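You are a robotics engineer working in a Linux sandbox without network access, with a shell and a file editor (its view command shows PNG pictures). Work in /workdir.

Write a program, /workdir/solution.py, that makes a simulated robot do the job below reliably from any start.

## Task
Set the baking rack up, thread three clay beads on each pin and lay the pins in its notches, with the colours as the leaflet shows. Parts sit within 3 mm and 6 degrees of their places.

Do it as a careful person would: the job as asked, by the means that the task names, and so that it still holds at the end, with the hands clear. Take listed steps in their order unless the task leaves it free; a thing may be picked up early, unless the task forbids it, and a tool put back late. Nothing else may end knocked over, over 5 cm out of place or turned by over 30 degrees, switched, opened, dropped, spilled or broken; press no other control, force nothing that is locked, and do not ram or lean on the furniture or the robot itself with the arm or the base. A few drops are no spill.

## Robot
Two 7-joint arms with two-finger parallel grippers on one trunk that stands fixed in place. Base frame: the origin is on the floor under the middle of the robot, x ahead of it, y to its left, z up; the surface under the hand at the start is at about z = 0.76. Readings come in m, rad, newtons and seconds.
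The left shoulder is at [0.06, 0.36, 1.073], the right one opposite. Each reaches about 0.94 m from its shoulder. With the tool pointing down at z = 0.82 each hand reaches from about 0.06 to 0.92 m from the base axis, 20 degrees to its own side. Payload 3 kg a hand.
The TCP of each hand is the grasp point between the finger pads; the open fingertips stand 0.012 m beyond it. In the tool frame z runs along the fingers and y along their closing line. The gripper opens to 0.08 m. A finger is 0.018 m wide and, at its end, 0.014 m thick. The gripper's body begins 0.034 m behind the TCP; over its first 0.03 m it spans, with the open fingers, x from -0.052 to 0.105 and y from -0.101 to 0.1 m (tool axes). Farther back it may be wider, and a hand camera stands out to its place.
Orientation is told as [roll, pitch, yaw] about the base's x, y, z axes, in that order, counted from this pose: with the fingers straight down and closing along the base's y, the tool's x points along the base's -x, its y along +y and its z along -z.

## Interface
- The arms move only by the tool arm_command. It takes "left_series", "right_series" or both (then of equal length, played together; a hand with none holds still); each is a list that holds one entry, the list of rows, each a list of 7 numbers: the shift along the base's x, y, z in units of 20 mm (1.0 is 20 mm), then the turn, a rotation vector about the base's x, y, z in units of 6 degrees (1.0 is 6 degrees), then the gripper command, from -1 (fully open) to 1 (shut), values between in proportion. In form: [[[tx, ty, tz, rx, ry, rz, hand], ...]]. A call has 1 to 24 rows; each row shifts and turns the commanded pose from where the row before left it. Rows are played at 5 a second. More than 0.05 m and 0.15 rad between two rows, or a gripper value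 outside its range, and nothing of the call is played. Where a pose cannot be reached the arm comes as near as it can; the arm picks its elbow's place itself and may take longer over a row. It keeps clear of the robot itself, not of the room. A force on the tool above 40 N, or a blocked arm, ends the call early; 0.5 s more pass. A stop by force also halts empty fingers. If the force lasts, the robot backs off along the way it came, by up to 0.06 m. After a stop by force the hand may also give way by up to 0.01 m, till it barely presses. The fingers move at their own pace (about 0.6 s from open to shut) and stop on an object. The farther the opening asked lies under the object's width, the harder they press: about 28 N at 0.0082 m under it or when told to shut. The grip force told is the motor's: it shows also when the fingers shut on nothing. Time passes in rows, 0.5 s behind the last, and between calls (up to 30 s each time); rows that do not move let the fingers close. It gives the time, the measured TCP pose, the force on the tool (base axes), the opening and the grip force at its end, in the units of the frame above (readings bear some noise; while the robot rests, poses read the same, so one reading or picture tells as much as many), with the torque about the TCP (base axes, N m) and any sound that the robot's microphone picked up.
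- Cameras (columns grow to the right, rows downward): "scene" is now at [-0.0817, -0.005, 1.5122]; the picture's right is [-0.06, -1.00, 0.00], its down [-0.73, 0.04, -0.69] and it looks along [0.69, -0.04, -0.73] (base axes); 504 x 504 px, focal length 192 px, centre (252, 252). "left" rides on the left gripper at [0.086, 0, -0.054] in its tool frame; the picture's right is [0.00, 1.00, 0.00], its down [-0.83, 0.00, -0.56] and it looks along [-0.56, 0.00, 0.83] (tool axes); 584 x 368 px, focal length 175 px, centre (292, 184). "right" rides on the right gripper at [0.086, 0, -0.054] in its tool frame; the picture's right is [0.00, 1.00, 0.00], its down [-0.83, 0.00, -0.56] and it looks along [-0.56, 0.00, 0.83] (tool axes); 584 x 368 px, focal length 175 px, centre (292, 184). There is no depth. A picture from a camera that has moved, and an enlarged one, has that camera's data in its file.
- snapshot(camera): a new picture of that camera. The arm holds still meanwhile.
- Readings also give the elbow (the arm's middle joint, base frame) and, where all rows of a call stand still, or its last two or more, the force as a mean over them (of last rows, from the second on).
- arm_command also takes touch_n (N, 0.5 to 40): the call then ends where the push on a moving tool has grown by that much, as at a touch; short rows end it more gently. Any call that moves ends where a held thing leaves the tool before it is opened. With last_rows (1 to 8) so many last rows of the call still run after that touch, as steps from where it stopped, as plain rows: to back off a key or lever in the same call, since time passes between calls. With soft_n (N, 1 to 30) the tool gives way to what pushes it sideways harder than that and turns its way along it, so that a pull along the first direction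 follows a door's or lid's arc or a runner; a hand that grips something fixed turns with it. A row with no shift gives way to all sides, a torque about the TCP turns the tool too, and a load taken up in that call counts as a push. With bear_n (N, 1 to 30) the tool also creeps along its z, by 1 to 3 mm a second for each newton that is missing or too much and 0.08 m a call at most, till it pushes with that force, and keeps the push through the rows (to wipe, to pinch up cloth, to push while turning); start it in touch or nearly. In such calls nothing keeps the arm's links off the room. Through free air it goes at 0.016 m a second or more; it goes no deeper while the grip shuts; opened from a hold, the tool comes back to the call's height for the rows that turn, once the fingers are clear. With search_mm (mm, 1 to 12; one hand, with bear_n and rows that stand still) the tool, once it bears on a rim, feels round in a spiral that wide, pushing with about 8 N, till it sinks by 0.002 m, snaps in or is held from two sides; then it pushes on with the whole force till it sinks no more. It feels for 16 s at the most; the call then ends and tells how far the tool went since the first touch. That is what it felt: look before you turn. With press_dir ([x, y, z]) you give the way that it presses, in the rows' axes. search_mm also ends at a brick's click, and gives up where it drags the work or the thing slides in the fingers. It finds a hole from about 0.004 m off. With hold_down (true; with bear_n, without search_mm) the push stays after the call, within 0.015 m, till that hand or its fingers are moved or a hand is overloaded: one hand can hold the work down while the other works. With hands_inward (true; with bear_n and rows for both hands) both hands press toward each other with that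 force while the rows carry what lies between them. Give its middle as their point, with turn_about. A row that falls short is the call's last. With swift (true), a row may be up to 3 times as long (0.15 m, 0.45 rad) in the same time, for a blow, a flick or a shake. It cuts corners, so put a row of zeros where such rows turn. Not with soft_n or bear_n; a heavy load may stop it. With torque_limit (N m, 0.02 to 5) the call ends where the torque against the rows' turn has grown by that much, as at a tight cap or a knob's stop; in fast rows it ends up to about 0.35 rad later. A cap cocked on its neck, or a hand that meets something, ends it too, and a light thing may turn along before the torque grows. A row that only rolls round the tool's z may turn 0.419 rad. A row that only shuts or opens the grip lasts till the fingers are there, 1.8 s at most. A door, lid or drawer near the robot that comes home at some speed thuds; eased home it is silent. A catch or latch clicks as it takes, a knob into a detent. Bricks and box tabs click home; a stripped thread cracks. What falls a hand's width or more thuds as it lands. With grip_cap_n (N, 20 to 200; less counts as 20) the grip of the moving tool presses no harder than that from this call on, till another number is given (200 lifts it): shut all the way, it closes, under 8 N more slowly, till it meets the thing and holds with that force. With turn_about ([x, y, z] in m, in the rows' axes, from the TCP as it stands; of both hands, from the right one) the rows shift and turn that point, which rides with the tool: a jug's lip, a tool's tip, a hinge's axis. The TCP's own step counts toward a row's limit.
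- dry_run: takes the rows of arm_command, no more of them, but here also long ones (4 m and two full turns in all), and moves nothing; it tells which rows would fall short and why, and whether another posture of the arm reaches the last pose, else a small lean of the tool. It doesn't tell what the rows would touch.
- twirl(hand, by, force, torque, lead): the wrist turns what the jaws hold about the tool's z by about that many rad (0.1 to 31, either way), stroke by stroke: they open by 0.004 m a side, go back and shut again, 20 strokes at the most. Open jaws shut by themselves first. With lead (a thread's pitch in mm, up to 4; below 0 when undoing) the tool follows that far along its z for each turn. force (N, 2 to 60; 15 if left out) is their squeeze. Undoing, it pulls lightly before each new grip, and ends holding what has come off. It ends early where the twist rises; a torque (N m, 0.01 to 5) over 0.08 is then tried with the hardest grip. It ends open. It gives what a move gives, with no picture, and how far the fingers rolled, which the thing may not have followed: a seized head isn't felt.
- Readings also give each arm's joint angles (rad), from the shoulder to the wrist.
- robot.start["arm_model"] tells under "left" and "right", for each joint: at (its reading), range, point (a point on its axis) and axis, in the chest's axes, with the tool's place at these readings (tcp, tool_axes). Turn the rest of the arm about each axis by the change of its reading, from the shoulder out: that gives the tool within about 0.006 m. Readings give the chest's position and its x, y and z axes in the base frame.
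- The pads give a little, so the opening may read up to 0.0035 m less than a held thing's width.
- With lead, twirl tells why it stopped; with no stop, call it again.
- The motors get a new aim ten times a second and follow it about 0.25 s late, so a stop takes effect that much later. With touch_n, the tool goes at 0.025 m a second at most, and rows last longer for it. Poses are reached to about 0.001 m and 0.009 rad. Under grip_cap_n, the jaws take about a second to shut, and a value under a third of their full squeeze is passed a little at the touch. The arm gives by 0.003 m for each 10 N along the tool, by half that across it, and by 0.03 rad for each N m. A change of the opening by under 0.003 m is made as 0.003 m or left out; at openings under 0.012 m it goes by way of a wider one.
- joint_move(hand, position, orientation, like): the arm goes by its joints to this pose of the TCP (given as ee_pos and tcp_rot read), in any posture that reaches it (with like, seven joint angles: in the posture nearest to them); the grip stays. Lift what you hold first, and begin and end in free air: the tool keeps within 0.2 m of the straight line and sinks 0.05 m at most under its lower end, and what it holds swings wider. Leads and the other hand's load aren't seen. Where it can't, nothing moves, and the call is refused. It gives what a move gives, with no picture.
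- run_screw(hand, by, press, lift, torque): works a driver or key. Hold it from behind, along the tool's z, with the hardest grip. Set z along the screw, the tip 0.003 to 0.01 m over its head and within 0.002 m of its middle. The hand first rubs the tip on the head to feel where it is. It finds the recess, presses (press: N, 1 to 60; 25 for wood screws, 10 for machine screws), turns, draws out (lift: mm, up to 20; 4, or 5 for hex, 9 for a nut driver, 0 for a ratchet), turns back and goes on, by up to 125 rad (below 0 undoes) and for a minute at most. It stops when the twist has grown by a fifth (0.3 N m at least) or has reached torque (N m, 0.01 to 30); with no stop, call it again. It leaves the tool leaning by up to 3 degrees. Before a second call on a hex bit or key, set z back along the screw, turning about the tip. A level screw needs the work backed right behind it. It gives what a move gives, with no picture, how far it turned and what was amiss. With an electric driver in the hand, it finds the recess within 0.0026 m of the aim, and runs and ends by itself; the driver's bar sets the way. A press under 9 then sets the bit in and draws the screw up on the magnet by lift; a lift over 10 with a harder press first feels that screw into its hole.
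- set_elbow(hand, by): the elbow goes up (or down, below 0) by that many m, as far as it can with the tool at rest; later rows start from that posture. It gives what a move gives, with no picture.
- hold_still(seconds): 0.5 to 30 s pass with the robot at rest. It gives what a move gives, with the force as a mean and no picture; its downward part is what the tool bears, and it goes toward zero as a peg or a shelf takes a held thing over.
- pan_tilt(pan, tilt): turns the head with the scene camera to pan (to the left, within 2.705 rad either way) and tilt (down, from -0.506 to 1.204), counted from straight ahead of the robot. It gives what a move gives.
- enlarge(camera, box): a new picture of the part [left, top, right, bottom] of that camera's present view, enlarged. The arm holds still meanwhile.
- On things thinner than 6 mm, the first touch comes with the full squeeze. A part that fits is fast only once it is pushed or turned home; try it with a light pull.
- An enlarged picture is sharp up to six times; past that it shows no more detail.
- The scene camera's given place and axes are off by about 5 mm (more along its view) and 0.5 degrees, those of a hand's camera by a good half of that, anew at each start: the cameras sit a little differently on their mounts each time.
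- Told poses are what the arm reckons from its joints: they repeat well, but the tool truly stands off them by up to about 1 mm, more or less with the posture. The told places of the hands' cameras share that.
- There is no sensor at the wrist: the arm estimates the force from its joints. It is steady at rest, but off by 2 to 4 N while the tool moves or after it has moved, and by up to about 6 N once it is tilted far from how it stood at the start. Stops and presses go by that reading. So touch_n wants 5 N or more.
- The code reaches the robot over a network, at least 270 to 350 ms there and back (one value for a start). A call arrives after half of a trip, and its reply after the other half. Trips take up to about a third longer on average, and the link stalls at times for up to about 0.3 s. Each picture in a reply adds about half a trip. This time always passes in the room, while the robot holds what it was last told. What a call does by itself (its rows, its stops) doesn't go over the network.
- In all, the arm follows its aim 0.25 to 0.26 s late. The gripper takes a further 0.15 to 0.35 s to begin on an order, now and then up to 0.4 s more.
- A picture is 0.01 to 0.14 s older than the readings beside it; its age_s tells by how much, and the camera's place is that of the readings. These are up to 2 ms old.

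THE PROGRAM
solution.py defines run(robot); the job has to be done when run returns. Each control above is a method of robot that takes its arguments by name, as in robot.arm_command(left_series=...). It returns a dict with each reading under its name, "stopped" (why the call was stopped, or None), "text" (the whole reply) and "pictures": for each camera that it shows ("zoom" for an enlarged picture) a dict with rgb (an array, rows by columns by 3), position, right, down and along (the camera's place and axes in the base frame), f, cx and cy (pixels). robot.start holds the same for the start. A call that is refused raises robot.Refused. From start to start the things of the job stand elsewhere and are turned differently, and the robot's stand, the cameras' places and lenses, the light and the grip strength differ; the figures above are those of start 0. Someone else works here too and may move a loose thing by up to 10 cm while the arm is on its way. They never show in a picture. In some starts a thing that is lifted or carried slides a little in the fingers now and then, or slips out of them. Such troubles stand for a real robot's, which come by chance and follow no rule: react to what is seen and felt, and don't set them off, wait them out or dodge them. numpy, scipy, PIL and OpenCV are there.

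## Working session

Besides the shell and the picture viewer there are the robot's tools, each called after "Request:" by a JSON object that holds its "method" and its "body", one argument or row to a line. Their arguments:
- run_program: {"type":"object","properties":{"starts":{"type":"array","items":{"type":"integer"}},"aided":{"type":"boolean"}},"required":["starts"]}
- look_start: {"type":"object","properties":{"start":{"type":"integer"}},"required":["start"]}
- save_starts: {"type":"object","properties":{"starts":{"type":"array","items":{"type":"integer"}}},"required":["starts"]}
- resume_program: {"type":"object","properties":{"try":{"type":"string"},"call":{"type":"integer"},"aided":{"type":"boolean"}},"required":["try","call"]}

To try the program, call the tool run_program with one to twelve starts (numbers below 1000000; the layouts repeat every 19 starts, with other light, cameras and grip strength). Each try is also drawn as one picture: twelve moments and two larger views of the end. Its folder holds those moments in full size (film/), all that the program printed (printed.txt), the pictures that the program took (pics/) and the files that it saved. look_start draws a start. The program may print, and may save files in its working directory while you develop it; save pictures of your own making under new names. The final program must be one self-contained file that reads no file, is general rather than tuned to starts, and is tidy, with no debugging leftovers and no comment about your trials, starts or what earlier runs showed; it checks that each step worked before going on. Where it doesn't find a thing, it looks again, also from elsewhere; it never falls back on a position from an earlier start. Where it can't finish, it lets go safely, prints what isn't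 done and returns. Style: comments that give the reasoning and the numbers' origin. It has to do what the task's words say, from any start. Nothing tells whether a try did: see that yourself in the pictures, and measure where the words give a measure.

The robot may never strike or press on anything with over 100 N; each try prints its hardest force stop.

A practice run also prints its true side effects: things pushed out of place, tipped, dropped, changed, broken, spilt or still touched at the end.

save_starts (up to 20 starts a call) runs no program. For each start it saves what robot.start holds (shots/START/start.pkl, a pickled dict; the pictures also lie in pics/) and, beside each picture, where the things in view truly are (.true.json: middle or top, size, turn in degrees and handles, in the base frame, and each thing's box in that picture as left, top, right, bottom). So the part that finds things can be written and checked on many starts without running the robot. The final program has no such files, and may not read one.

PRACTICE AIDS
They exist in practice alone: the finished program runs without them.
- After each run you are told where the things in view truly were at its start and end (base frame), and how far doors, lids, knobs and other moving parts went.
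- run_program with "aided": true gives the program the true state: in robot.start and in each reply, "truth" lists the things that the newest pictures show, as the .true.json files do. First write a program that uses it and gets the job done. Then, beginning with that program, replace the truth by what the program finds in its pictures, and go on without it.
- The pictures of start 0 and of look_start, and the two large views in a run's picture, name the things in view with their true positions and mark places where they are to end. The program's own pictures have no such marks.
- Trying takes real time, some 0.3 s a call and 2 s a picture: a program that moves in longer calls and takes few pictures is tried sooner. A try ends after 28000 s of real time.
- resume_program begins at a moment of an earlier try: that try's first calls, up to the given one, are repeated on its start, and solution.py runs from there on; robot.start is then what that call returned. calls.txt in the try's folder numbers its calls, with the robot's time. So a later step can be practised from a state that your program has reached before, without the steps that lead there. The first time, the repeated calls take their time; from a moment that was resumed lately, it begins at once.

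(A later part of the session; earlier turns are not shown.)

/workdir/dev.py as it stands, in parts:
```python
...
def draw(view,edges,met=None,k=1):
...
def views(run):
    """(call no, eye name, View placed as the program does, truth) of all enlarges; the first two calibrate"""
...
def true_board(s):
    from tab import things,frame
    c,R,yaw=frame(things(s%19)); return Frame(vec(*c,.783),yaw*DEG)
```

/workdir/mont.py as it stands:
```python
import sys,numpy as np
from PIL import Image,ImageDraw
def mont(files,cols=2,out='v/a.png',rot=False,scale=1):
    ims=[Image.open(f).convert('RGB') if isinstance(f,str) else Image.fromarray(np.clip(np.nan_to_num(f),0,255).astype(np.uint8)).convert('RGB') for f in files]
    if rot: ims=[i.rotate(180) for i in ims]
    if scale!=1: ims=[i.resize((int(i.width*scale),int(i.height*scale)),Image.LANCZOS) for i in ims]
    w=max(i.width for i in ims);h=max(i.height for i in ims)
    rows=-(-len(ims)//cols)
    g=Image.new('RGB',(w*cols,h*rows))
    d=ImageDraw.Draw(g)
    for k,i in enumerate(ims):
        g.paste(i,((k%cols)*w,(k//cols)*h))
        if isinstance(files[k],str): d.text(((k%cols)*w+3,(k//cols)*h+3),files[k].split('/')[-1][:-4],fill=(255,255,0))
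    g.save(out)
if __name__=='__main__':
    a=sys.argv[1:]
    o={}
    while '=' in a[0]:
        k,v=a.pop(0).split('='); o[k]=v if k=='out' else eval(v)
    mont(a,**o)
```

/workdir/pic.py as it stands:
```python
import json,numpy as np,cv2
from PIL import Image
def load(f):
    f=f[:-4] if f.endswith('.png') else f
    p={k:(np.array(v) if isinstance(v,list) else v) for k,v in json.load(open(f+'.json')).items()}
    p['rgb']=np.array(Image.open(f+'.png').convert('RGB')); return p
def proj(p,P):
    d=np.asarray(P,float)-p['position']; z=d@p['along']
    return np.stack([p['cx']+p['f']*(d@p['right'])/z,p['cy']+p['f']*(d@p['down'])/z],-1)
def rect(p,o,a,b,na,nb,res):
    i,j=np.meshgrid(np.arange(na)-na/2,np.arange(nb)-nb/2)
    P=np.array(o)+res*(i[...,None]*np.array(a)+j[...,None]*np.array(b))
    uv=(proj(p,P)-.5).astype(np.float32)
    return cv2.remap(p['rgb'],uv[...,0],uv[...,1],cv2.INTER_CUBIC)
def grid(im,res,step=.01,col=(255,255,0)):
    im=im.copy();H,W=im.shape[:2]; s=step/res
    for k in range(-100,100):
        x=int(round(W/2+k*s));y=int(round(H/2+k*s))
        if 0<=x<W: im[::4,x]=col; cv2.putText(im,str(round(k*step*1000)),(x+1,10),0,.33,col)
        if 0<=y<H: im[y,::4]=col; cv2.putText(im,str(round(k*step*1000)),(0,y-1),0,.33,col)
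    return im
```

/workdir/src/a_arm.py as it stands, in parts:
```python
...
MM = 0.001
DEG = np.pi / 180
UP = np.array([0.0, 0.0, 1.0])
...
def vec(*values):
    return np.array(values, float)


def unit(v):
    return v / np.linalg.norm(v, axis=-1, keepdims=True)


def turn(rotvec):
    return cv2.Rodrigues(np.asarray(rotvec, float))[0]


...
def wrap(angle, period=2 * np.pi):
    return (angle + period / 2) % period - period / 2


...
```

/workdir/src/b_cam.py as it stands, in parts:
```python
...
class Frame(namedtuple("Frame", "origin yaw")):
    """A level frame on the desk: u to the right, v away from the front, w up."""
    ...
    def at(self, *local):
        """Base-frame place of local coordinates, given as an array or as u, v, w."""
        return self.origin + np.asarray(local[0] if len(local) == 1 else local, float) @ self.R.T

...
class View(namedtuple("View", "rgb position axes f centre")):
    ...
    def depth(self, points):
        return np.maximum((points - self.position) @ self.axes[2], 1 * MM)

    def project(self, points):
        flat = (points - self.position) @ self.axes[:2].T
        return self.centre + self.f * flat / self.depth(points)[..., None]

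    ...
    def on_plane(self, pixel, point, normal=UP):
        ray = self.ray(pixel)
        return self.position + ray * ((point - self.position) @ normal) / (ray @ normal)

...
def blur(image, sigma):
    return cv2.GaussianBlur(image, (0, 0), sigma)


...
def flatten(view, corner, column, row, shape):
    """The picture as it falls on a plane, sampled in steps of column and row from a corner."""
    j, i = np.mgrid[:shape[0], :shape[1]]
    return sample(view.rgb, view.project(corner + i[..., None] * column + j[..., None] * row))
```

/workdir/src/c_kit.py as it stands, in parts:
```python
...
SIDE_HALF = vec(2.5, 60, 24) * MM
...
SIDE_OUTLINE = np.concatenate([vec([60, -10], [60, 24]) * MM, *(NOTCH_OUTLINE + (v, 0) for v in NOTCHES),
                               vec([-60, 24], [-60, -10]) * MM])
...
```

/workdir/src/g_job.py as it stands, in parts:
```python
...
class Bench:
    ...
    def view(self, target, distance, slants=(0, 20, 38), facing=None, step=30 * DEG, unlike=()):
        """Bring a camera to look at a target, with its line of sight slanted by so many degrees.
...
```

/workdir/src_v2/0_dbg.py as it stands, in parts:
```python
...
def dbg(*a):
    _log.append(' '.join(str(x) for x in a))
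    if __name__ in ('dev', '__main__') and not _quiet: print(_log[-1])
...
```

Request:
{"method": "run_program", "body": {
  "starts": [1,2,3,4,6,7,8,9,10,12],
  "aided": true
}}

```text
start 1: the program ran to its end; ended at 70 s after 46 calls; force stops 0; side effects: none; picture: runs/027_start1/film.png
truly, at the start (base frame, m): notched rack side middle [0.635, 0.265, 0.797], turned -90.0 degrees; notched rack side middle [0.635, 0.225, 0.797], turned -90.0 degrees; bead pin middle [0.57, 0.15, 0.835], turned -90.0 degrees; clay bead middle [0.448, -0.086, 0.77], turned 68.0 degrees; clay bead middle [0.583, -0.247, 0.779], turned -13.0 degrees; clay bead middle [0.553, -0.056, 0.779], turned 36.0 degrees; bead pin middle [0.635, 0.15, 0.835], turned -90.0 degrees; clay bead middle [0.506, 0.018, 0.779], turned -9.0 degrees; clay bead middle [0.509, -0.236, 0.779], turned 46.0 degrees; clay bead middle [0.508, -0.068, 0.779], turned -38.0 degrees; bead pin middle [0.7, 0.15, 0.835], turned -90.0 degrees; clay bead middle [0.776, -0.299, 0.77], turned -49.0 degrees; clay bead middle [0.631, -0.224, 0.779], turned -76.0 degrees; clay bead middle [0.635, -0.113, 0.779], turned 73.0 degrees; bead board middle [0.62, 0.01, 0.775], turned -90.0 degrees; baking rack base middle [0.66, 0.01, 0.776], turned -90.0 degrees
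truly, at the end (base frame, m): notched rack side middle [0.635, 0.265, 0.797], turned -90.0 degrees; notched rack side middle [0.66, -0.008, 0.785], turned -13.0 degrees; bead pin middle [0.57, 0.15, 0.835], turned -90.0 degrees; clay bead middle [0.448, -0.086, 0.77], turned 68.0 degrees; clay bead middle [0.583, -0.247, 0.779], turned -13.0 degrees; clay bead middle [0.553, -0.056, 0.779], turned 36.0 degrees; bead pin middle [0.635, 0.15, 0.835], turned -90.0 degrees; clay bead middle [0.506, 0.018, 0.779], turned -9.0 degrees; clay bead middle [0.509, -0.236, 0.779], turned 46.0 degrees; clay bead middle [0.508, -0.068, 0.779], turned -38.0 degrees; bead pin middle [0.7, 0.15, 0.835], turned -90.0 degrees; clay bead middle [0.776, -0.299, 0.77], turned -49.0 degrees; clay bead middle [0.631, -0.224, 0.779], turned -76.0 degrees; clay bead middle [0.635, -0.113, 0.779], turned 73.0 degrees; bead board middle [0.62, 0.01, 0.775], turned -90.0 degrees; baking rack base middle [0.66, 0.01, 0.776], turned -90.0 degrees

start 2: the program ran to its end; ended at 130 s after 79 calls; force stops 0; side effects: none; picture: runs/027_start2/film.png
truly, at the start (base frame, m): notched rack side middle [0.485, 0.615, 0.797], turned -90.0 degrees; notched rack side middle [0.485, 0.575, 0.797], turned -90.0 degrees; bead pin middle [0.42, 0.5, 0.835], turned -90.0 degrees; clay bead middle [0.362, 0.432, 0.779], turned 54.0 degrees; clay bead middle [0.422, 0.273, 0.779], turned 84.0 degrees; clay bead middle [0.306, 0.272, 0.77], turned 167.0 degrees; bead pin middle [0.485, 0.5, 0.835], turned -90.0 degrees; clay bead middle [0.361, 0.309, 0.779], turned 23.0 degrees; clay bead middle [0.5, 0.114, 0.779], turned -38.0 degrees; clay bead middle [0.59, 0.07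, 0.779], turned 62.0 degrees; bead pin middle [0.55, 0.5, 0.835], turned -90.0 degrees; clay bead middle [0.544, 0.461, 0.779], turned 144.0 degrees; clay bead middle [0.445, 0.098, 0.779], turned -109.0 degrees; clay bead middle [0.497, 0.065, 0.779], turned 75.0 degrees; bead board middle [0.47, 0.36, 0.775], turned -90.0 degrees; baking rack base middle [0.51, 0.36, 0.776], turned -90.0 degrees
truly, at the end (base frame, m): notched rack side middle [0.51, 0.429, 0.781], turned 90.0 degrees; notched rack side middle [0.51, 0.321, 0.797], turned -90.0 degrees; bead pin middle [0.42, 0.5, 0.835], turned -90.0 degrees; clay bead middle [0.362, 0.432, 0.779], turned 54.0 degrees; clay bead middle [0.422, 0.273, 0.779], turned 84.0 degrees; clay bead middle [0.306, 0.272, 0.77], turned 167.0 degrees; bead pin middle [0.485, 0.5, 0.835], turned -90.0 degrees; clay bead middle [0.361, 0.309, 0.779], turned 23.0 degrees; clay bead middle [0.5, 0.114, 0.779], turned -38.0 degrees; clay bead middle [0.59, 0.07, 0.779], turned 62.0 degrees; bead pin middle [0.55, 0.5, 0.835], turned -90.0 degrees; clay bead middle [0.544, 0.461, 0.779], turned 144.0 degrees; clay bead middle [0.445, 0.098, 0.779], turned -109.0 degrees; clay bead middle [0.497, 0.065, 0.779], turned 75.0 degrees; baking rack base middle [0.51, 0.36, 0.776], turned -90.0 degrees; bead board middle [0.47, 0.36, 0.775], turned -90.0 degrees

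start 3: the program ran to its end; ended at 127 s after 74 calls; force stops 0; side effects: none; picture: runs/027_start3/film.png
truly, at the start (base frame, m): notched rack side middle [0.884, 0.198, 0.797], turned -135.0 degrees; notched rack side middle [0.856, 0.17, 0.797], turned -135.0 degrees; bead pin middle [0.757, 0.163, 0.835], turned -135.0 degrees; clay bead middle [0.797, 0.171, 0.779], turned 51.0 degrees; clay bead middle [0.622, 0.05, 0.779], turned 28.0 degrees; clay bead middle [0.359, -0.135, 0.77], turned 168.0 degrees; bead pin middle [0.803, 0.117, 0.835], turned -135.0 degrees; clay bead middle [0.487, -0.237, 0.77], turned -97.0 degrees; clay bead middle [0.405, -0.013, 0.77], turned 55.0 degrees; clay bead middle [0.535, -0.073, 0.779], turned -9.0 degrees; bead pin middle [0.849, 0.071, 0.835], turned -135.0 degrees; clay bead middle [0.71, 0.129, 0.779], turned 24.0 degrees; clay bead middle [0.518, 0.101, 0.77], turned -168.0 degrees; clay bead middle [0.541, 0.036, 0.779], turned -5.0 degrees; baking rack base middle [0.721, 0.0, 0.776], turned -135.0 degrees; bead rack leaflet middle [0.867, -0.204, 0.893], turned -132.0 degrees
truly, at the end (base frame, m): notched rack side middle [0.774, 0.069, 0.771], turned 142.0 degrees; notched rack side middle [0.694, -0.027, 0.797], turned -135.0 degrees; bead pin middle [0.757, 0.163, 0.835], turned -135.0 degrees; clay bead middle [0.797, 0.171, 0.779], turned 51.0 degrees; clay bead middle [0.622, 0.05, 0.779], turned 28.0 degrees; clay bead middle [0.359, -0.135, 0.77], turned 168.0 degrees; bead pin middle [0.803, 0.117, 0.835], turned -135.0 degrees; clay bead middle [0.487, -0.237, 0.77], turned -97.0 degrees; clay bead middle [0.405, -0.013, 0.77], turned 55.0 degrees; clay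 bead middle [0.535, -0.073, 0.779], turned -9.0 degrees; bead pin middle [0.849, 0.071, 0.835], turned -135.0 degrees; clay bead middle [0.71, 0.129, 0.779], turned 24.0 degrees; clay bead middle [0.518, 0.101, 0.77], turned -168.0 degrees; clay bead middle [0.541, 0.036, 0.779], turned -5.0 degrees; bead board middle [0.693, 0.029, 0.775], turned -135.0 degrees; baking rack base middle [0.721, 0.0, 0.776], turned -135.0 degrees

start 4: the program ran to its end; ended at 123 s after 73 calls; force stops 0; side effects: none; picture: runs/027_start4/film.png
truly, at the start (base frame, m): notched rack side middle [0.813, 0.127, 0.797], turned -135.0 degrees; notched rack side middle [0.785, 0.099, 0.797], turned -135.0 degrees; bead pin middle [0.686, 0.092, 0.835], turned -135.0 degrees; clay bead middle [0.528, -0.102, 0.779], turned 32.0 degrees; clay bead middle [0.558, -0.216, 0.779], turned -156.0 degrees; clay bead middle [0.481, -0.093, 0.779], turned 120.0 degrees; bead pin middle [0.732, 0.046, 0.835], turned -135.0 degrees; clay bead middle [0.455, -0.286, 0.779], turned 163.0 degrees; clay bead middle [0.451, -0.03, 0.779], turned 86.0 degrees; clay bead middle [0.479, -0.231, 0.779], turned 133.0 degrees; bead pin middle [0.778, 0.0, 0.835], turned -135.0 degrees; clay bead middle [0.339, -0.146, 0.779], turned 12.0 degrees; clay bead middle [0.504, -0.307, 0.779], turned 167.0 degrees; clay bead middle [0.472, 0.054, 0.77], turned -146.0 degrees; bead board middle [0.622, -0.042, 0.775], turned -135.0 degrees; baking rack base middle [0.651, -0.071, 0.776], turned -135.0 degrees
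truly, at the end (base frame, m): notched rack side middle [0.677, -0.042, 0.802], turned -135.0 degrees; notched rack side middle [0.623, -0.098, 0.797], turned -135.0 degrees; bead pin middle [0.686, 0.092, 0.835], turned -135.0 degrees; clay bead middle [0.528, -0.102, 0.779], turned 32.0 degrees; clay bead middle [0.558, -0.216, 0.779], turned -156.0 degrees; clay bead middle [0.481, -0.093, 0.779], turned 120.0 degrees; bead pin middle [0.732, 0.046, 0.835], turned -135.0 degrees; clay bead middle [0.451, -0.03, 0.779], turned 86.0 degrees; clay bead middle [0.479, -0.231, 0.779], turned 133.0 degrees; bead pin middle [0.778, 0.0, 0.835], turned -135.0 degrees; clay bead middle [0.504, -0.307, 0.779], turned 167.0 degrees; clay bead middle [0.472, 0.054, 0.77], turned -146.0 degrees; baking rack base middle [0.651, -0.071, 0.776], turned -135.0 degrees; bead board middle [0.622, -0.042, 0.775], turned -135.0 degrees; bead rack leaflet middle [0.833, -0.236, 0.893], turned -132.0 degrees

start 6: the program ran to its end; ended at 72 s after 47 calls; force stops 0; side effects: none; picture: runs/027_start6/film.png
truly, at the start (base frame, m): notched rack side middle [0.635, 0.265, 0.797], turned -90.0 degrees; notched rack side middle [0.635, 0.225, 0.797], turned -90.0 degrees; bead pin middle [0.57, 0.15, 0.835], turned -90.0 degrees; clay bead middle [0.476, 0.161, 0.779], turned 31.0 degrees; clay bead middle [0.574, -0.258, 0.779], turned 33.0 degrees; clay bead middle [0.672, -0.231, 0.779], turned 146.0 degrees; bead pin middle [0.635, 0.15, 0.835], turned -90.0 degrees; clay bead middle [0.596, -0.168, 0.779], turned 29.0 degrees; clay bead middle [0.785, -0.236, 0.77], turned 87.0 degrees; clay bead middle [0.57, -0.112, 0.779], turned -110.0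 degrees; bead pin middle [0.7, 0.15, 0.835], turned -90.0 degrees; clay bead middle [0.508, -0.014, 0.779], turned -55.0 degrees; clay bead middle [0.691, -0.326, 0.77], turned -26.0 degrees; clay bead middle [0.484, -0.084, 0.779], turned -111.0 degrees; baking rack base middle [0.66, 0.01, 0.776], turned -90.0 degrees; bead board middle [0.62, 0.01, 0.775], turned -90.0 degrees
truly, at the end (base frame, m): notched rack side middle [0.635, 0.265, 0.797], turned -90.0 degrees; notched rack side middle [0.657, -0.025, 0.785], turned 126.0 degrees; bead pin middle [0.57, 0.15, 0.835], turned -90.0 degrees; clay bead middle [0.476, 0.161, 0.779], turned 31.0 degrees; clay bead middle [0.574, -0.258, 0.779], turned 33.0 degrees; clay bead middle [0.672, -0.231, 0.779], turned 146.0 degrees; bead pin middle [0.635, 0.15, 0.835], turned -90.0 degrees; clay bead middle [0.596, -0.168, 0.779], turned 29.0 degrees; clay bead middle [0.785, -0.236, 0.77], turned 87.0 degrees; clay bead middle [0.57, -0.112, 0.779], turned -110.0 degrees; bead pin middle [0.7, 0.15, 0.835], turned -90.0 degrees; clay bead middle [0.508, -0.014, 0.779], turned -55.0 degrees; clay bead middle [0.691, -0.326, 0.77], turned -26.0 degrees; clay bead middle [0.484, -0.084, 0.779], turned -111.0 degrees; bead board middle [0.62, 0.01, 0.775], turned -90.0 degrees; baking rack base middle [0.66, 0.01, 0.776], turned -90.0 degrees

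start 7: the program ran to its end; ended at 128 s after 77 calls; force stops 0; side effects: none; picture: runs/027_start7/film.png
truly, at the start (base frame, m): notched rack side middle [0.849, 0.092, 0.797], turned -135.0 degrees; notched rack side middle [0.82, 0.064, 0.797], turned -135.0 degrees; bead pin middle [0.721, 0.057, 0.835], turned -135.0 degrees; clay bead middle [0.614, 0.075, 0.779], turned 169.0 degrees; clay bead middle [0.619, 0.01, 0.779], turned 24.0 degrees; clay bead middle [0.382, -0.174, 0.779], turned 41.0 degrees; bead pin middle [0.767, 0.011, 0.835], turned -135.0 degrees; clay bead middle [0.544, 0.005, 0.779], turned -15.0 degrees; clay bead middle [0.508, -0.025, 0.779], turned 35.0 degrees; clay bead middle [0.547, -0.206, 0.779], turned 98.0 degrees; bead pin middle [0.813, -0.035, 0.835], turned -135.0 degrees; clay bead middle [0.518, -0.278, 0.779], turned -59.0 degrees; clay bead middle [0.613, -0.242, 0.779], turned -86.0 degrees; bead rack leaflet middle [0.825, -0.302, 0.893], turned -133.0 degrees; burnt clay offcut middle [0.647, -0.541, 0.764], turned -83.0 degrees; burnt clay offcut middle [0.686, -0.53, 0.766], turned -135.0 degrees
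truly, at the end (base frame, m): notched rack side middle [0.847, 0.091, 0.797], turned -135.0 degrees; notched rack side middle [0.658, -0.133, 0.797], turned -135.0 degrees; bead pin middle [0.721, 0.057, 0.835], turned -135.0 degrees; clay bead middle [0.614, 0.075, 0.779], turned 169.0 degrees; clay bead middle [0.619, 0.01, 0.779], turned 24.0 degrees; clay bead middle [0.382, -0.174, 0.779], turned 41.0 degrees; bead pin middle [0.767, 0.011, 0.835], turned -135.0 degrees; clay bead middle [0.544, 0.005, 0.779], turned -15.0 degrees; clay bead middle [0.508, -0.025, 0.779], turned 35.0 degrees; clay bead middle [0.547, -0.206, 0.779], turned 98.0 degrees; bead pin middle [0.813, -0.035, 0.835], turned -135.0 degrees; clay bead middle [0.518, -0.278, 0.779], turned -59.0 degrees; clay bead middle [0.613, -0.242, 0.779], turned -86.0 degrees; bead board middle [0.658, -0.078, 0.775], turned -135.0 degrees; baking rack base middle [0.686, -0.106, 0.776], turned -135.0 degrees; bead rack leaflet middle [0.825, -0.302, 0.893], turned -133.0 degrees

start 8: the program ran to its end; ended at 115 s after 65 calls; force stops 0; side effects: none; picture: runs/027_start8/film.png
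truly, at the start (base frame, m): notched rack side middle [0.849, 0.163, 0.797], turned -135.0 degrees; notched rack side middle [0.82, 0.134, 0.797], turned -135.0 degrees; bead pin middle [0.721, 0.127, 0.835], turned -135.0 degrees; clay bead middle [0.361, -0.172, 0.77], turned -56.0 degrees; clay bead middle [0.466, -0.028, 0.779], turned -16.0 degrees; clay bead middle [0.57, 0.016, 0.779], turned -91.0 degrees; bead pin middle [0.767, 0.081, 0.835], turned -135.0 degrees; clay bead middle [0.472, -0.231, 0.779], turned -66.0 degrees; clay bead middle [0.601, 0.132, 0.779], turned 136.0 degrees; clay bead middle [0.535, -0.213, 0.779], turned -9.0 degrees; bead pin middle [0.813, 0.035, 0.835], turned -135.0 degrees; clay bead middle [0.53, -0.293, 0.779], turned 2.0 degrees; clay bead middle [0.49, 0.088, 0.77], turned 24.0 degrees; clay bead middle [0.52, -0.149, 0.779], turned 72.0 degrees; bead rack leaflet middle [0.837, -0.218, 0.893], turned -138.0 degrees; burnt clay offcut middle [0.686, -0.459, 0.766], turned -135.0 degrees
truly, at the end (base frame, m): notched rack side middle [0.713, -0.008, 0.797], turned -135.0 degrees; notched rack side middle [0.659, -0.063, 0.797], turned -135.0 degrees; bead pin middle [0.721, 0.127, 0.835], turned -135.0 degrees; clay bead middle [0.361, -0.172, 0.77], turned -56.0 degrees; clay bead middle [0.466, -0.027, 0.779], turned -16.0 degrees; clay bead middle [0.57, 0.016, 0.779], turned -91.0 degrees; bead pin middle [0.767, 0.081, 0.835], turned -135.0 degrees; clay bead middle [0.472, -0.231, 0.779], turned -66.0 degrees; clay bead middle [0.601, 0.132, 0.779], turned 136.0 degrees; clay bead middle [0.535, -0.213, 0.779], turned -9.0 degrees; clay bead middle [0.53, -0.293, 0.779], turned 2.0 degrees; clay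 bead middle [0.49, 0.088, 0.77], turned 24.0 degrees; clay bead middle [0.52, -0.149, 0.779], turned 72.0 degrees; baking rack base middle [0.686, -0.035, 0.776], turned -135.0 degrees; bead board middle [0.658, -0.007, 0.775], turned -135.0 degrees; bead rack leaflet middle [0.837, -0.218, 0.893], turned -138.0 degrees

start 9: the program ran to its end; ended at 119 s after 77 calls; force stops 0; side effects: none; picture: runs/027_start9/film.png
truly, at the start (base frame, m): notched rack side middle [0.585, 0.665, 0.797], turned -90.0 degrees; notched rack side middle [0.585, 0.625, 0.797], turned -90.0 degrees; bead pin middle [0.52, 0.55, 0.835], turned -90.0 degrees; clay bead middle [0.568, 0.096, 0.77], turned 139.0 degrees; clay bead middle [0.407, 0.309, 0.77], turned 12.0 degrees; clay bead middle [0.474, 0.463, 0.779], turned 159.0 degrees; bead pin middle [0.585, 0.55, 0.835], turned -90.0 degrees; clay bead middle [0.655, 0.241, 0.779], turned 10.0 degrees; clay bead middle [0.67, 0.096, 0.77], turned 161.0 degrees; clay bead middle [0.471, 0.132, 0.779], turned -102.0 degrees; bead pin middle [0.65, 0.55, 0.835], turned -90.0 degrees; clay bead middle [0.454, 0.181, 0.779], turned 63.0 degrees; clay bead middle [0.766, 0.144, 0.77], turned 150.0 degrees; clay bead middle [0.408, 0.239, 0.77], turned 119.0 degrees; bead board middle [0.57, 0.41, 0.775], turned -90.0 degrees; baking rack base middle [0.61, 0.41, 0.776], turned -90.0 degrees
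truly, at the end (base frame, m): notched rack side middle [0.585, 0.666, 0.797], turned -90.0 degrees; notched rack side middle [0.534, 0.541, 0.814], turned -155.0 degrees; bead pin middle [0.517, 0.548, 0.835], turned -90.0 degrees; clay bead middle [0.568, 0.096, 0.77], turned 139.0 degrees; clay bead middle [0.407, 0.309, 0.77], turned 12.0 degrees; clay bead middle [0.474, 0.463, 0.779], turned 159.0 degrees; bead pin middle [0.583, 0.548, 0.836], turned -90.0 degrees; clay bead middle [0.655, 0.241, 0.779], turned 10.0 degrees; clay bead middle [0.67, 0.096, 0.77], turned 161.0 degrees; clay bead middle [0.471, 0.132, 0.779], turned -102.0 degrees; bead pin middle [0.65, 0.55, 0.835], turned -90.0 degrees; clay bead middle [0.454, 0.181, 0.779], turned 63.0 degrees; clay bead middle [0.408, 0.239, 0.77], turned 119.0 degrees; bead board middle [0.57, 0.41, 0.775], turned -90.0 degrees; baking rack base middle [0.61, 0.41, 0.776], turned -90.0 degrees; bead rack leaflet middle [0.864, 0.49, 0.893], turned -91.0 degrees

start 10: the program ran to its end; ended at 110 s after 69 calls; force stops 0; side effects: none; picture: runs/027_start10/film.png
truly, at the start (base frame, m): notched rack side middle [0.585, 0.315, 0.797], turned -90.0 degrees; notched rack side middle [0.585, 0.275, 0.797], turned -90.0 degrees; bead pin middle [0.52, 0.2, 0.835], turned -90.0 degrees; clay bead middle [0.449, -0.071, 0.779], turned 25.0 degrees; clay bead middle [0.616, -0.231, 0.779], turned 174.0 degrees; clay bead middle [0.428, 0.142, 0.779], turned -118.0 degrees; bead pin middle [0.585, 0.2, 0.835], turned -90.0 degrees; clay bead middle [0.425, 0.093, 0.779], turned 162.0 degrees; clay bead middle [0.473, -0.017, 0.779], turned -140.0 degrees; clay bead middle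 [0.45, -0.293, 0.77], turned 64.0 degrees; bead pin middle [0.65, 0.2, 0.835], turned -90.0 degrees; clay bead middle [0.56, -0.225, 0.779], turned -141.0 degrees; clay bead middle [0.487, 0.115, 0.779], turned 55.0 degrees; clay bead middle [0.733, -0.21, 0.77], turned 90.0 degrees; baking rack base middle [0.61, 0.06, 0.776], turned -90.0 degrees; bead board middle [0.57, 0.06, 0.775], turned -90.0 degrees
truly, at the end (base frame, m): notched rack side middle [0.61, 0.098, 0.797], turned -90.0 degrees; notched rack side middle [0.61, 0.021, 0.797], turned -90.0 degrees; bead pin middle [0.52, 0.2, 0.835], turned -90.0 degrees; clay bead middle [0.449, -0.071, 0.779], turned 25.0 degrees; clay bead middle [0.616, -0.231, 0.779], turned 174.0 degrees; clay bead middle [0.428, 0.142, 0.779], turned -118.0 degrees; bead pin middle [0.585, 0.2, 0.835], turned -90.0 degrees; clay bead middle [0.425, 0.093, 0.779], turned 162.0 degrees; clay bead middle [0.473, -0.017, 0.779], turned -140.0 degrees; clay bead middle [0.45, -0.293, 0.77], turned 64.0 degrees; bead pin middle [0.65, 0.2, 0.835], turned -90.0 degrees; clay bead middle [0.56, -0.225, 0.779], turned -141.0 degrees; clay bead middle [0.487, 0.115, 0.779], turned 55.0 degrees; clay bead middle [0.733, -0.21, 0.77], turned 90.0 degrees; bead board middle [0.57, 0.06, 0.775], turned -90.0 degrees; baking rack base middle [0.61, 0.06, 0.776], turned -90.0 degrees

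start 12: the program ran to its end; ended at 76 s after 47 calls; force stops 0; side effects: none; picture: runs/027_start12/film.png
truly, at the start (base frame, m): notched rack side middle [0.813, 0.198, 0.797], turned -135.0 degrees; notched rack side middle [0.785, 0.17, 0.797], turned -135.0 degrees; bead pin middle [0.686, 0.163, 0.835], turned -135.0 degrees; clay bead middle [0.315, -0.051, 0.77], turned 50.0 degrees; clay bead middle [0.634, 0.129, 0.779], turned -115.0 degrees; clay bead middle [0.357, -0.211, 0.77], turned -38.0 degrees; bead pin middle [0.732, 0.117, 0.835], turned -135.0 degrees; clay bead middle [0.421, -0.214, 0.77], turned 139.0 degrees; clay bead middle [0.474, 0.03, 0.779], turned 104.0 degrees; clay bead middle [0.559, 0.121, 0.779], turned -108.0 degrees; bead pin middle [0.778, 0.071, 0.835], turned -135.0 degrees; clay bead middle [0.424, 0.019, 0.779], turned -159.0 degrees; clay bead middle [0.353, -0.114, 0.779], turned 162.0 degrees; clay bead middle [0.491, -0.025, 0.779], turned -154.0 degrees; baking rack base middle [0.651, 0.0, 0.776], turned -135.0 degrees; bead rack leaflet middle [0.873, -0.12, 0.893], turned -133.0 degrees
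truly, at the end (base frame, m): notched rack side middle [0.813, 0.198, 0.797], turned -135.0 degrees; notched rack side middle [0.784, 0.168, 0.797], turned -135.0 degrees; bead pin middle [0.686, 0.163, 0.835], turned -135.0 degrees; clay bead middle [0.315, -0.051, 0.77], turned 50.0 degrees; clay bead middle [0.634, 0.129, 0.779], turned -115.0 degrees; clay bead middle [0.357, -0.211, 0.77], turned -38.0 degrees; bead pin middle [0.732, 0.117, 0.835], turned -135.0 degrees; clay bead middle [0.421, -0.214, 0.77], turned 139.0 degrees; clay bead middle [0.474, 0.031, 0.779], turned 104.0 degrees; clay bead middle [0.559, 0.121, 0.779], turned -108.0 degrees; bead pin middle [0.778, 0.071, 0.835], turned -135.0 degrees; clay bead middle [0.424, 0.019, 0.779], turned -159.0 degrees; clay bead middle [0.353, -0.114, 0.779], turned 162.0 degrees; clay bead middle [0.491, -0.025, 0.779], turned -154.0 degrees; bead board middle [0.622, 0.028, 0.775], turned -135.0 degrees; baking rack base middle [0.651, 0.0, 0.776], turned -135.0 degrees
```

```bash
cd /workdir; python3 - <<'E'
from dev import *
fs=[]
for s in (1,2,3,4,6,9):
    S=views('runs/027_start%d'%s); fs+=[x.file for x in S[-2:]]
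    print(s,[l.strip()[:200] for l in open('runs/027_start%d/dbg.txt'%s) if 'DROP' in l or 'centre' in l or 'Error' in l])
mont(fs,cols=3,scale=0.8)
E
grep -h "insert" runs/027*/dbg.txt; grep -h -B1 -A1 Error runs/027*/dbg.txt | head
```

```text
1 ['DROP 15 17', "[{'name': 'notched rack side', 'centre': [0.66, -0.008, 0.785], 'size': [0.005, 0.12, 0.048], 'yaw': -13.0, 'tilt': 90, 'foot_top_z': [0.783, 0.788]}]"]
2 ['DROP 14 16', "[{'name': 'notched rack side', 'centre': [0.51, 0.429, 0.781], 'size': [0.005, 0.12, 0.048], 'yaw': 90.0, 'tilt': 115, 'foot_top_z': [0.769, 0.794]}]"]
3 ['DROP 6 16', "[{'name': 'notched rack side', 'centre': [0.774, 0.069, 0.771], 'size': [0.005, 0.12, 0.048], 'yaw': 142.0, 'tilt': 90, 'foot_top_z': [0.769, 0.774]}]"]
4 ['DROP 13 16', "[{'name': 'notched rack side', 'centre': [0.677, -0.042, 0.802], 'size': [0.005, 0.12, 0.048], 'yaw': -135.0, 'tilt': 5, 'foot_top_z': [0.773, 0.831]}]"]
6 ['DROP 8 17', "[{'name': 'notched rack side', 'centre': [0.657, -0.025, 0.785], 'size': [0.005, 0.12, 0.048], 'yaw': 126.0, 'tilt': 90, 'foot_top_z': [0.783, 0.788]}]"]
9 ['DROP 5 17', "[{'name': 'notched rack side', 'centre': [0.534, 0.541, 0.814], 'size': [0.005, 0.12, 0.048], 'yaw': -155.0, 'tilt': 17, 'foot_top_z': [0.791, 0.838]}]", 'DROP 0 16', "[{'name': 'notched rack side', 'centre': [0.585, 0.666, 0.797], 'size': [0.005, 0.12, 0.048], 'yaw': -90.0, 'tilt': 4, 'foot_top_z': [0.773, 0.821]}, {'name': 'notched rack side', 'centre': [0.534, 0."]
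  insert rim 8.8 [ 0.2 -0.4  7.4] [ 0.5 -0.1 -1.5]
  insert rim 8.8 [ 0.  -1.  -1.3] [0.4 0.1 2.1]
  insert rim 8.7 [ 0.5 -0.2 -1.6] [-0.8 -0.8  3. ]
  insert rim 9.1 [ 0.  -0.   4.6] [0.1 1.4 1.6]
  insert rim 9.0 [ 0.1 -0.  -0.9] [-0.7 -1.4  3. ]
  insert rim 22.0 [-0.1  0.9 12.1] [ 0.2 -1.1  2. ]
  insert rim 9.8 [-0.1 -0.2 -0.2] [1.3 2.1 0.4]
```

View /workdir/v/a.png

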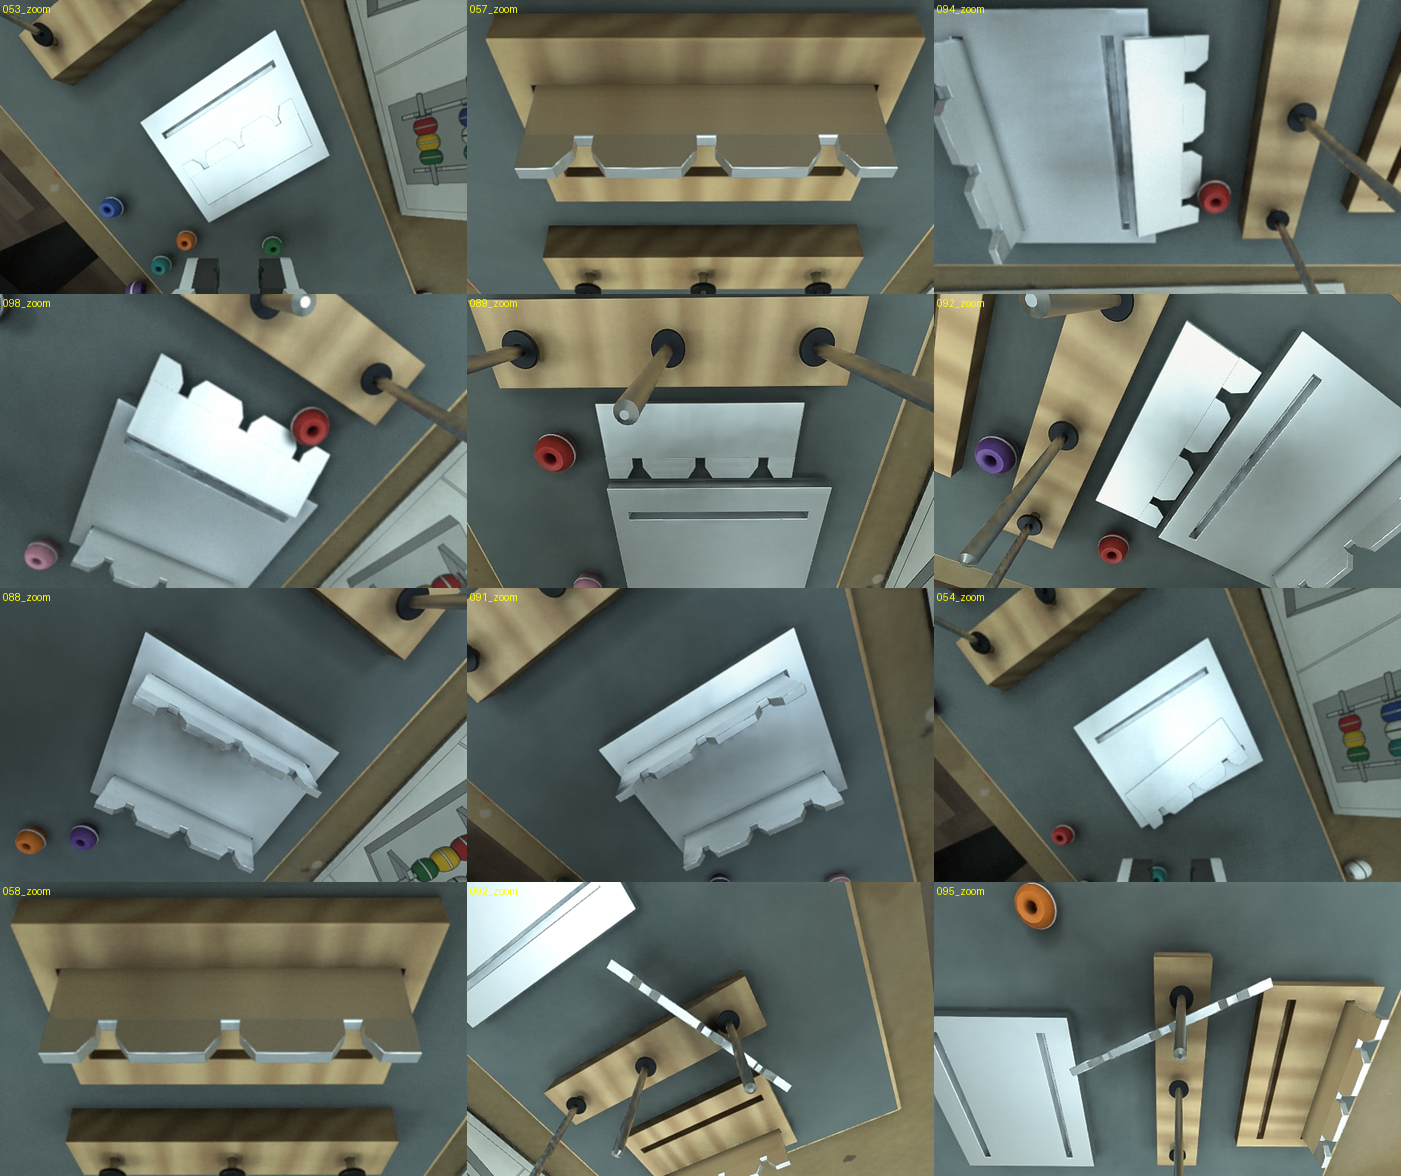

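```bash
cd /workdir; cat > t_plate.py <<'E'
from dev import *
import dev
def seek_shapes(view, middle, half, heights, shapes, count):
    cell = 2 * MM
    n = int(half / cell) + 32
    found = []
    for z in heights:
        image = flatten(view, vec(*middle[:2], z) - vec(n, n, 0) * cell, vec(cell / 2, 0, 0), vec(0, cell / 2, 0), (4 * n + 1,) * 2)
        gy, gx = np.nan_to_num(np.gradient(blur(image, 0.6), axis=(0, 1)))
        field = blur(np.float32(np.stack([gx * gx - gy * gy, 2 * gx * gy, gx * gx + gy * gy], 2).sum(3)), 1.2)[::2, ::2]
        field = field[..., :2] / (field[..., 2:] + 2 * np.median(field[field[..., 2] > 0, 2]))
        for k, (points, outward) in enumerate(shapes):
            for yaw in np.arange(0, 360, 4) * DEG:
                R = turn(UP * yaw)
                i, j = np.int32(np.round(points @ R.T / cell) + 32).T[:2]
                x, y = (outward @ R.T).T[:2]
                kernel = np.zeros((65, 65, 2), np.float32)
                np.add.at(kernel, (j, i), np.c_[x * x - y * y, 2 * x * y] / len(x))
                match = sum(cv2.filter2D(field[..., c], -1, kernel[..., c]) for c in range(2))[32:-32, 32:-32]
                j, i = np.unravel_index(match.argmax(), match.shape)
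                found.append((match[j, i], k, Frame(vec(*middle[:2], z) + vec(i + 32 - n, j + 32 - n, 0) * cell, yaw)))
    found.sort(key=lambda f: -f[0]); out = []
    for f in found:
        if all(np.linalg.norm(view.project(f[2].origin) - view.project(o[2].origin)) > 12 * MM * view.f / view.depth(f[2].origin) or abs(wrap(f[2].yaw - o[2].yaw)) > 20 * DEG for o in out): out.append(f)
        if len(out) == count: break
    return out
def crest(depth):
    c = np.c_[SIDE_OUTLINE - (0, SIDE_HALF[2]), np.zeros(len(SIDE_OUTLINE))] * vec(1, depth, 0)
    P, N = [], []
    for a, b in zip(c, c[1:]):
        m = int(np.linalg.norm(b - a) / (2 * MM)) + 1
        P.append(a + np.linspace(0.15, 0.85, m)[:, None] * (b - a)); N.append(np.tile(np.cross(unit(b - a), UP), (m, 1)))
    P, N = np.concatenate(P), np.concatenate(N); keep = P[:, 1] > -20 * MM * depth
    return P[keep], N[keep]
if __name__=='__main__':
  ims=[]
  for s,run in [(1,'027'),(2,'027'),(3,'027'),(6,'027'),(9,'027'),(63,'025')]:
    S=views('runs/%s_start%d'%(run,s)); B=true_board(s)
    S=[x for x in S if any('side' in t['name'] and t['tilt']>10 for t in x.truth)][:2]
    for x in S:
        t0=time.time(); v=x.view; m=v.on_plane(v.size/2,B.origin)
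        shapes=[crest(1),crest(0.65)]
        F=seek_shapes(v,m,0.14,B.origin[2]+vec(-9,7,23,39)*MM,shapes,4)
        T=[t for t in x.truth if 'side' in t['name'] and t['tilt']>10][0]
        print(s,x.i,round(time.time()-t0,1),[(round(float(f[0]),2),f[1],int(np.linalg.norm(f[2].origin-T['centre'])*1000)) for f in F])
        ims.append(draw(v,[v.project(f[2].at(shapes[f[1]][0])) for f in F[:2]],[[1]*999,[0]*999],k=2))
  mont(ims,cols=3,scale=0.4)
E
python3 t_plate.py
```

```text
1 31 2.4 [(0.62, 1, 215), (0.58, 1, 278), (0.55, 1, 227), (0.53, 1, 179)]
1 34 2.5 [(0.67, 0, 24), (0.59, 1, 77), (0.55, 1, 49), (0.51, 1, 141)]
2 70 2.5 [(0.86, 0, 23), (0.64, 1, 196), (0.64, 1, 132), (0.53, 0, 155)]
2 73 2.6 [(0.86, 1, 21), (0.52, 1, 64), (0.52, 1, 80), (0.46, 1, 97)]
3 65 2.4 [(0.86, 0, 23), (0.54, 1, 182), (0.54, 0, 114), (0.5, 0, 194)]
3 68 2.4 [(0.84, 0, 22), (0.52, 1, 62), (0.51, 1, 119), (0.48, 1, 138)]
6 32 2.4 [(0.62, 1, 233), (0.55, 1, 296), (0.52, 1, 243), (0.51, 1, 201)]
6 35 2.4 [(0.63, 0, 27), (0.58, 1, 92), (0.53, 0, 45), (0.51, 1, 174)]
9 32 2.6 [(0.65, 1, 78), (0.55, 1, 136), (0.52, 1, 87), (0.51, 0, 107)]
9 35 2.5 [(0.59, 1, 108), (0.58, 1, 194), (0.49, 1, 138), (0.47, 1, 201)]
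63 116 2.4 [(0.54, 1, 140), (0.5, 1, 76), (0.5, 1, 82), (0.48, 1, 199)]
63 119 2.4 [(0.52, 1, 107), (0.49, 1, 24), (0.48, 1, 79), (0.46, 0, 59)]
```

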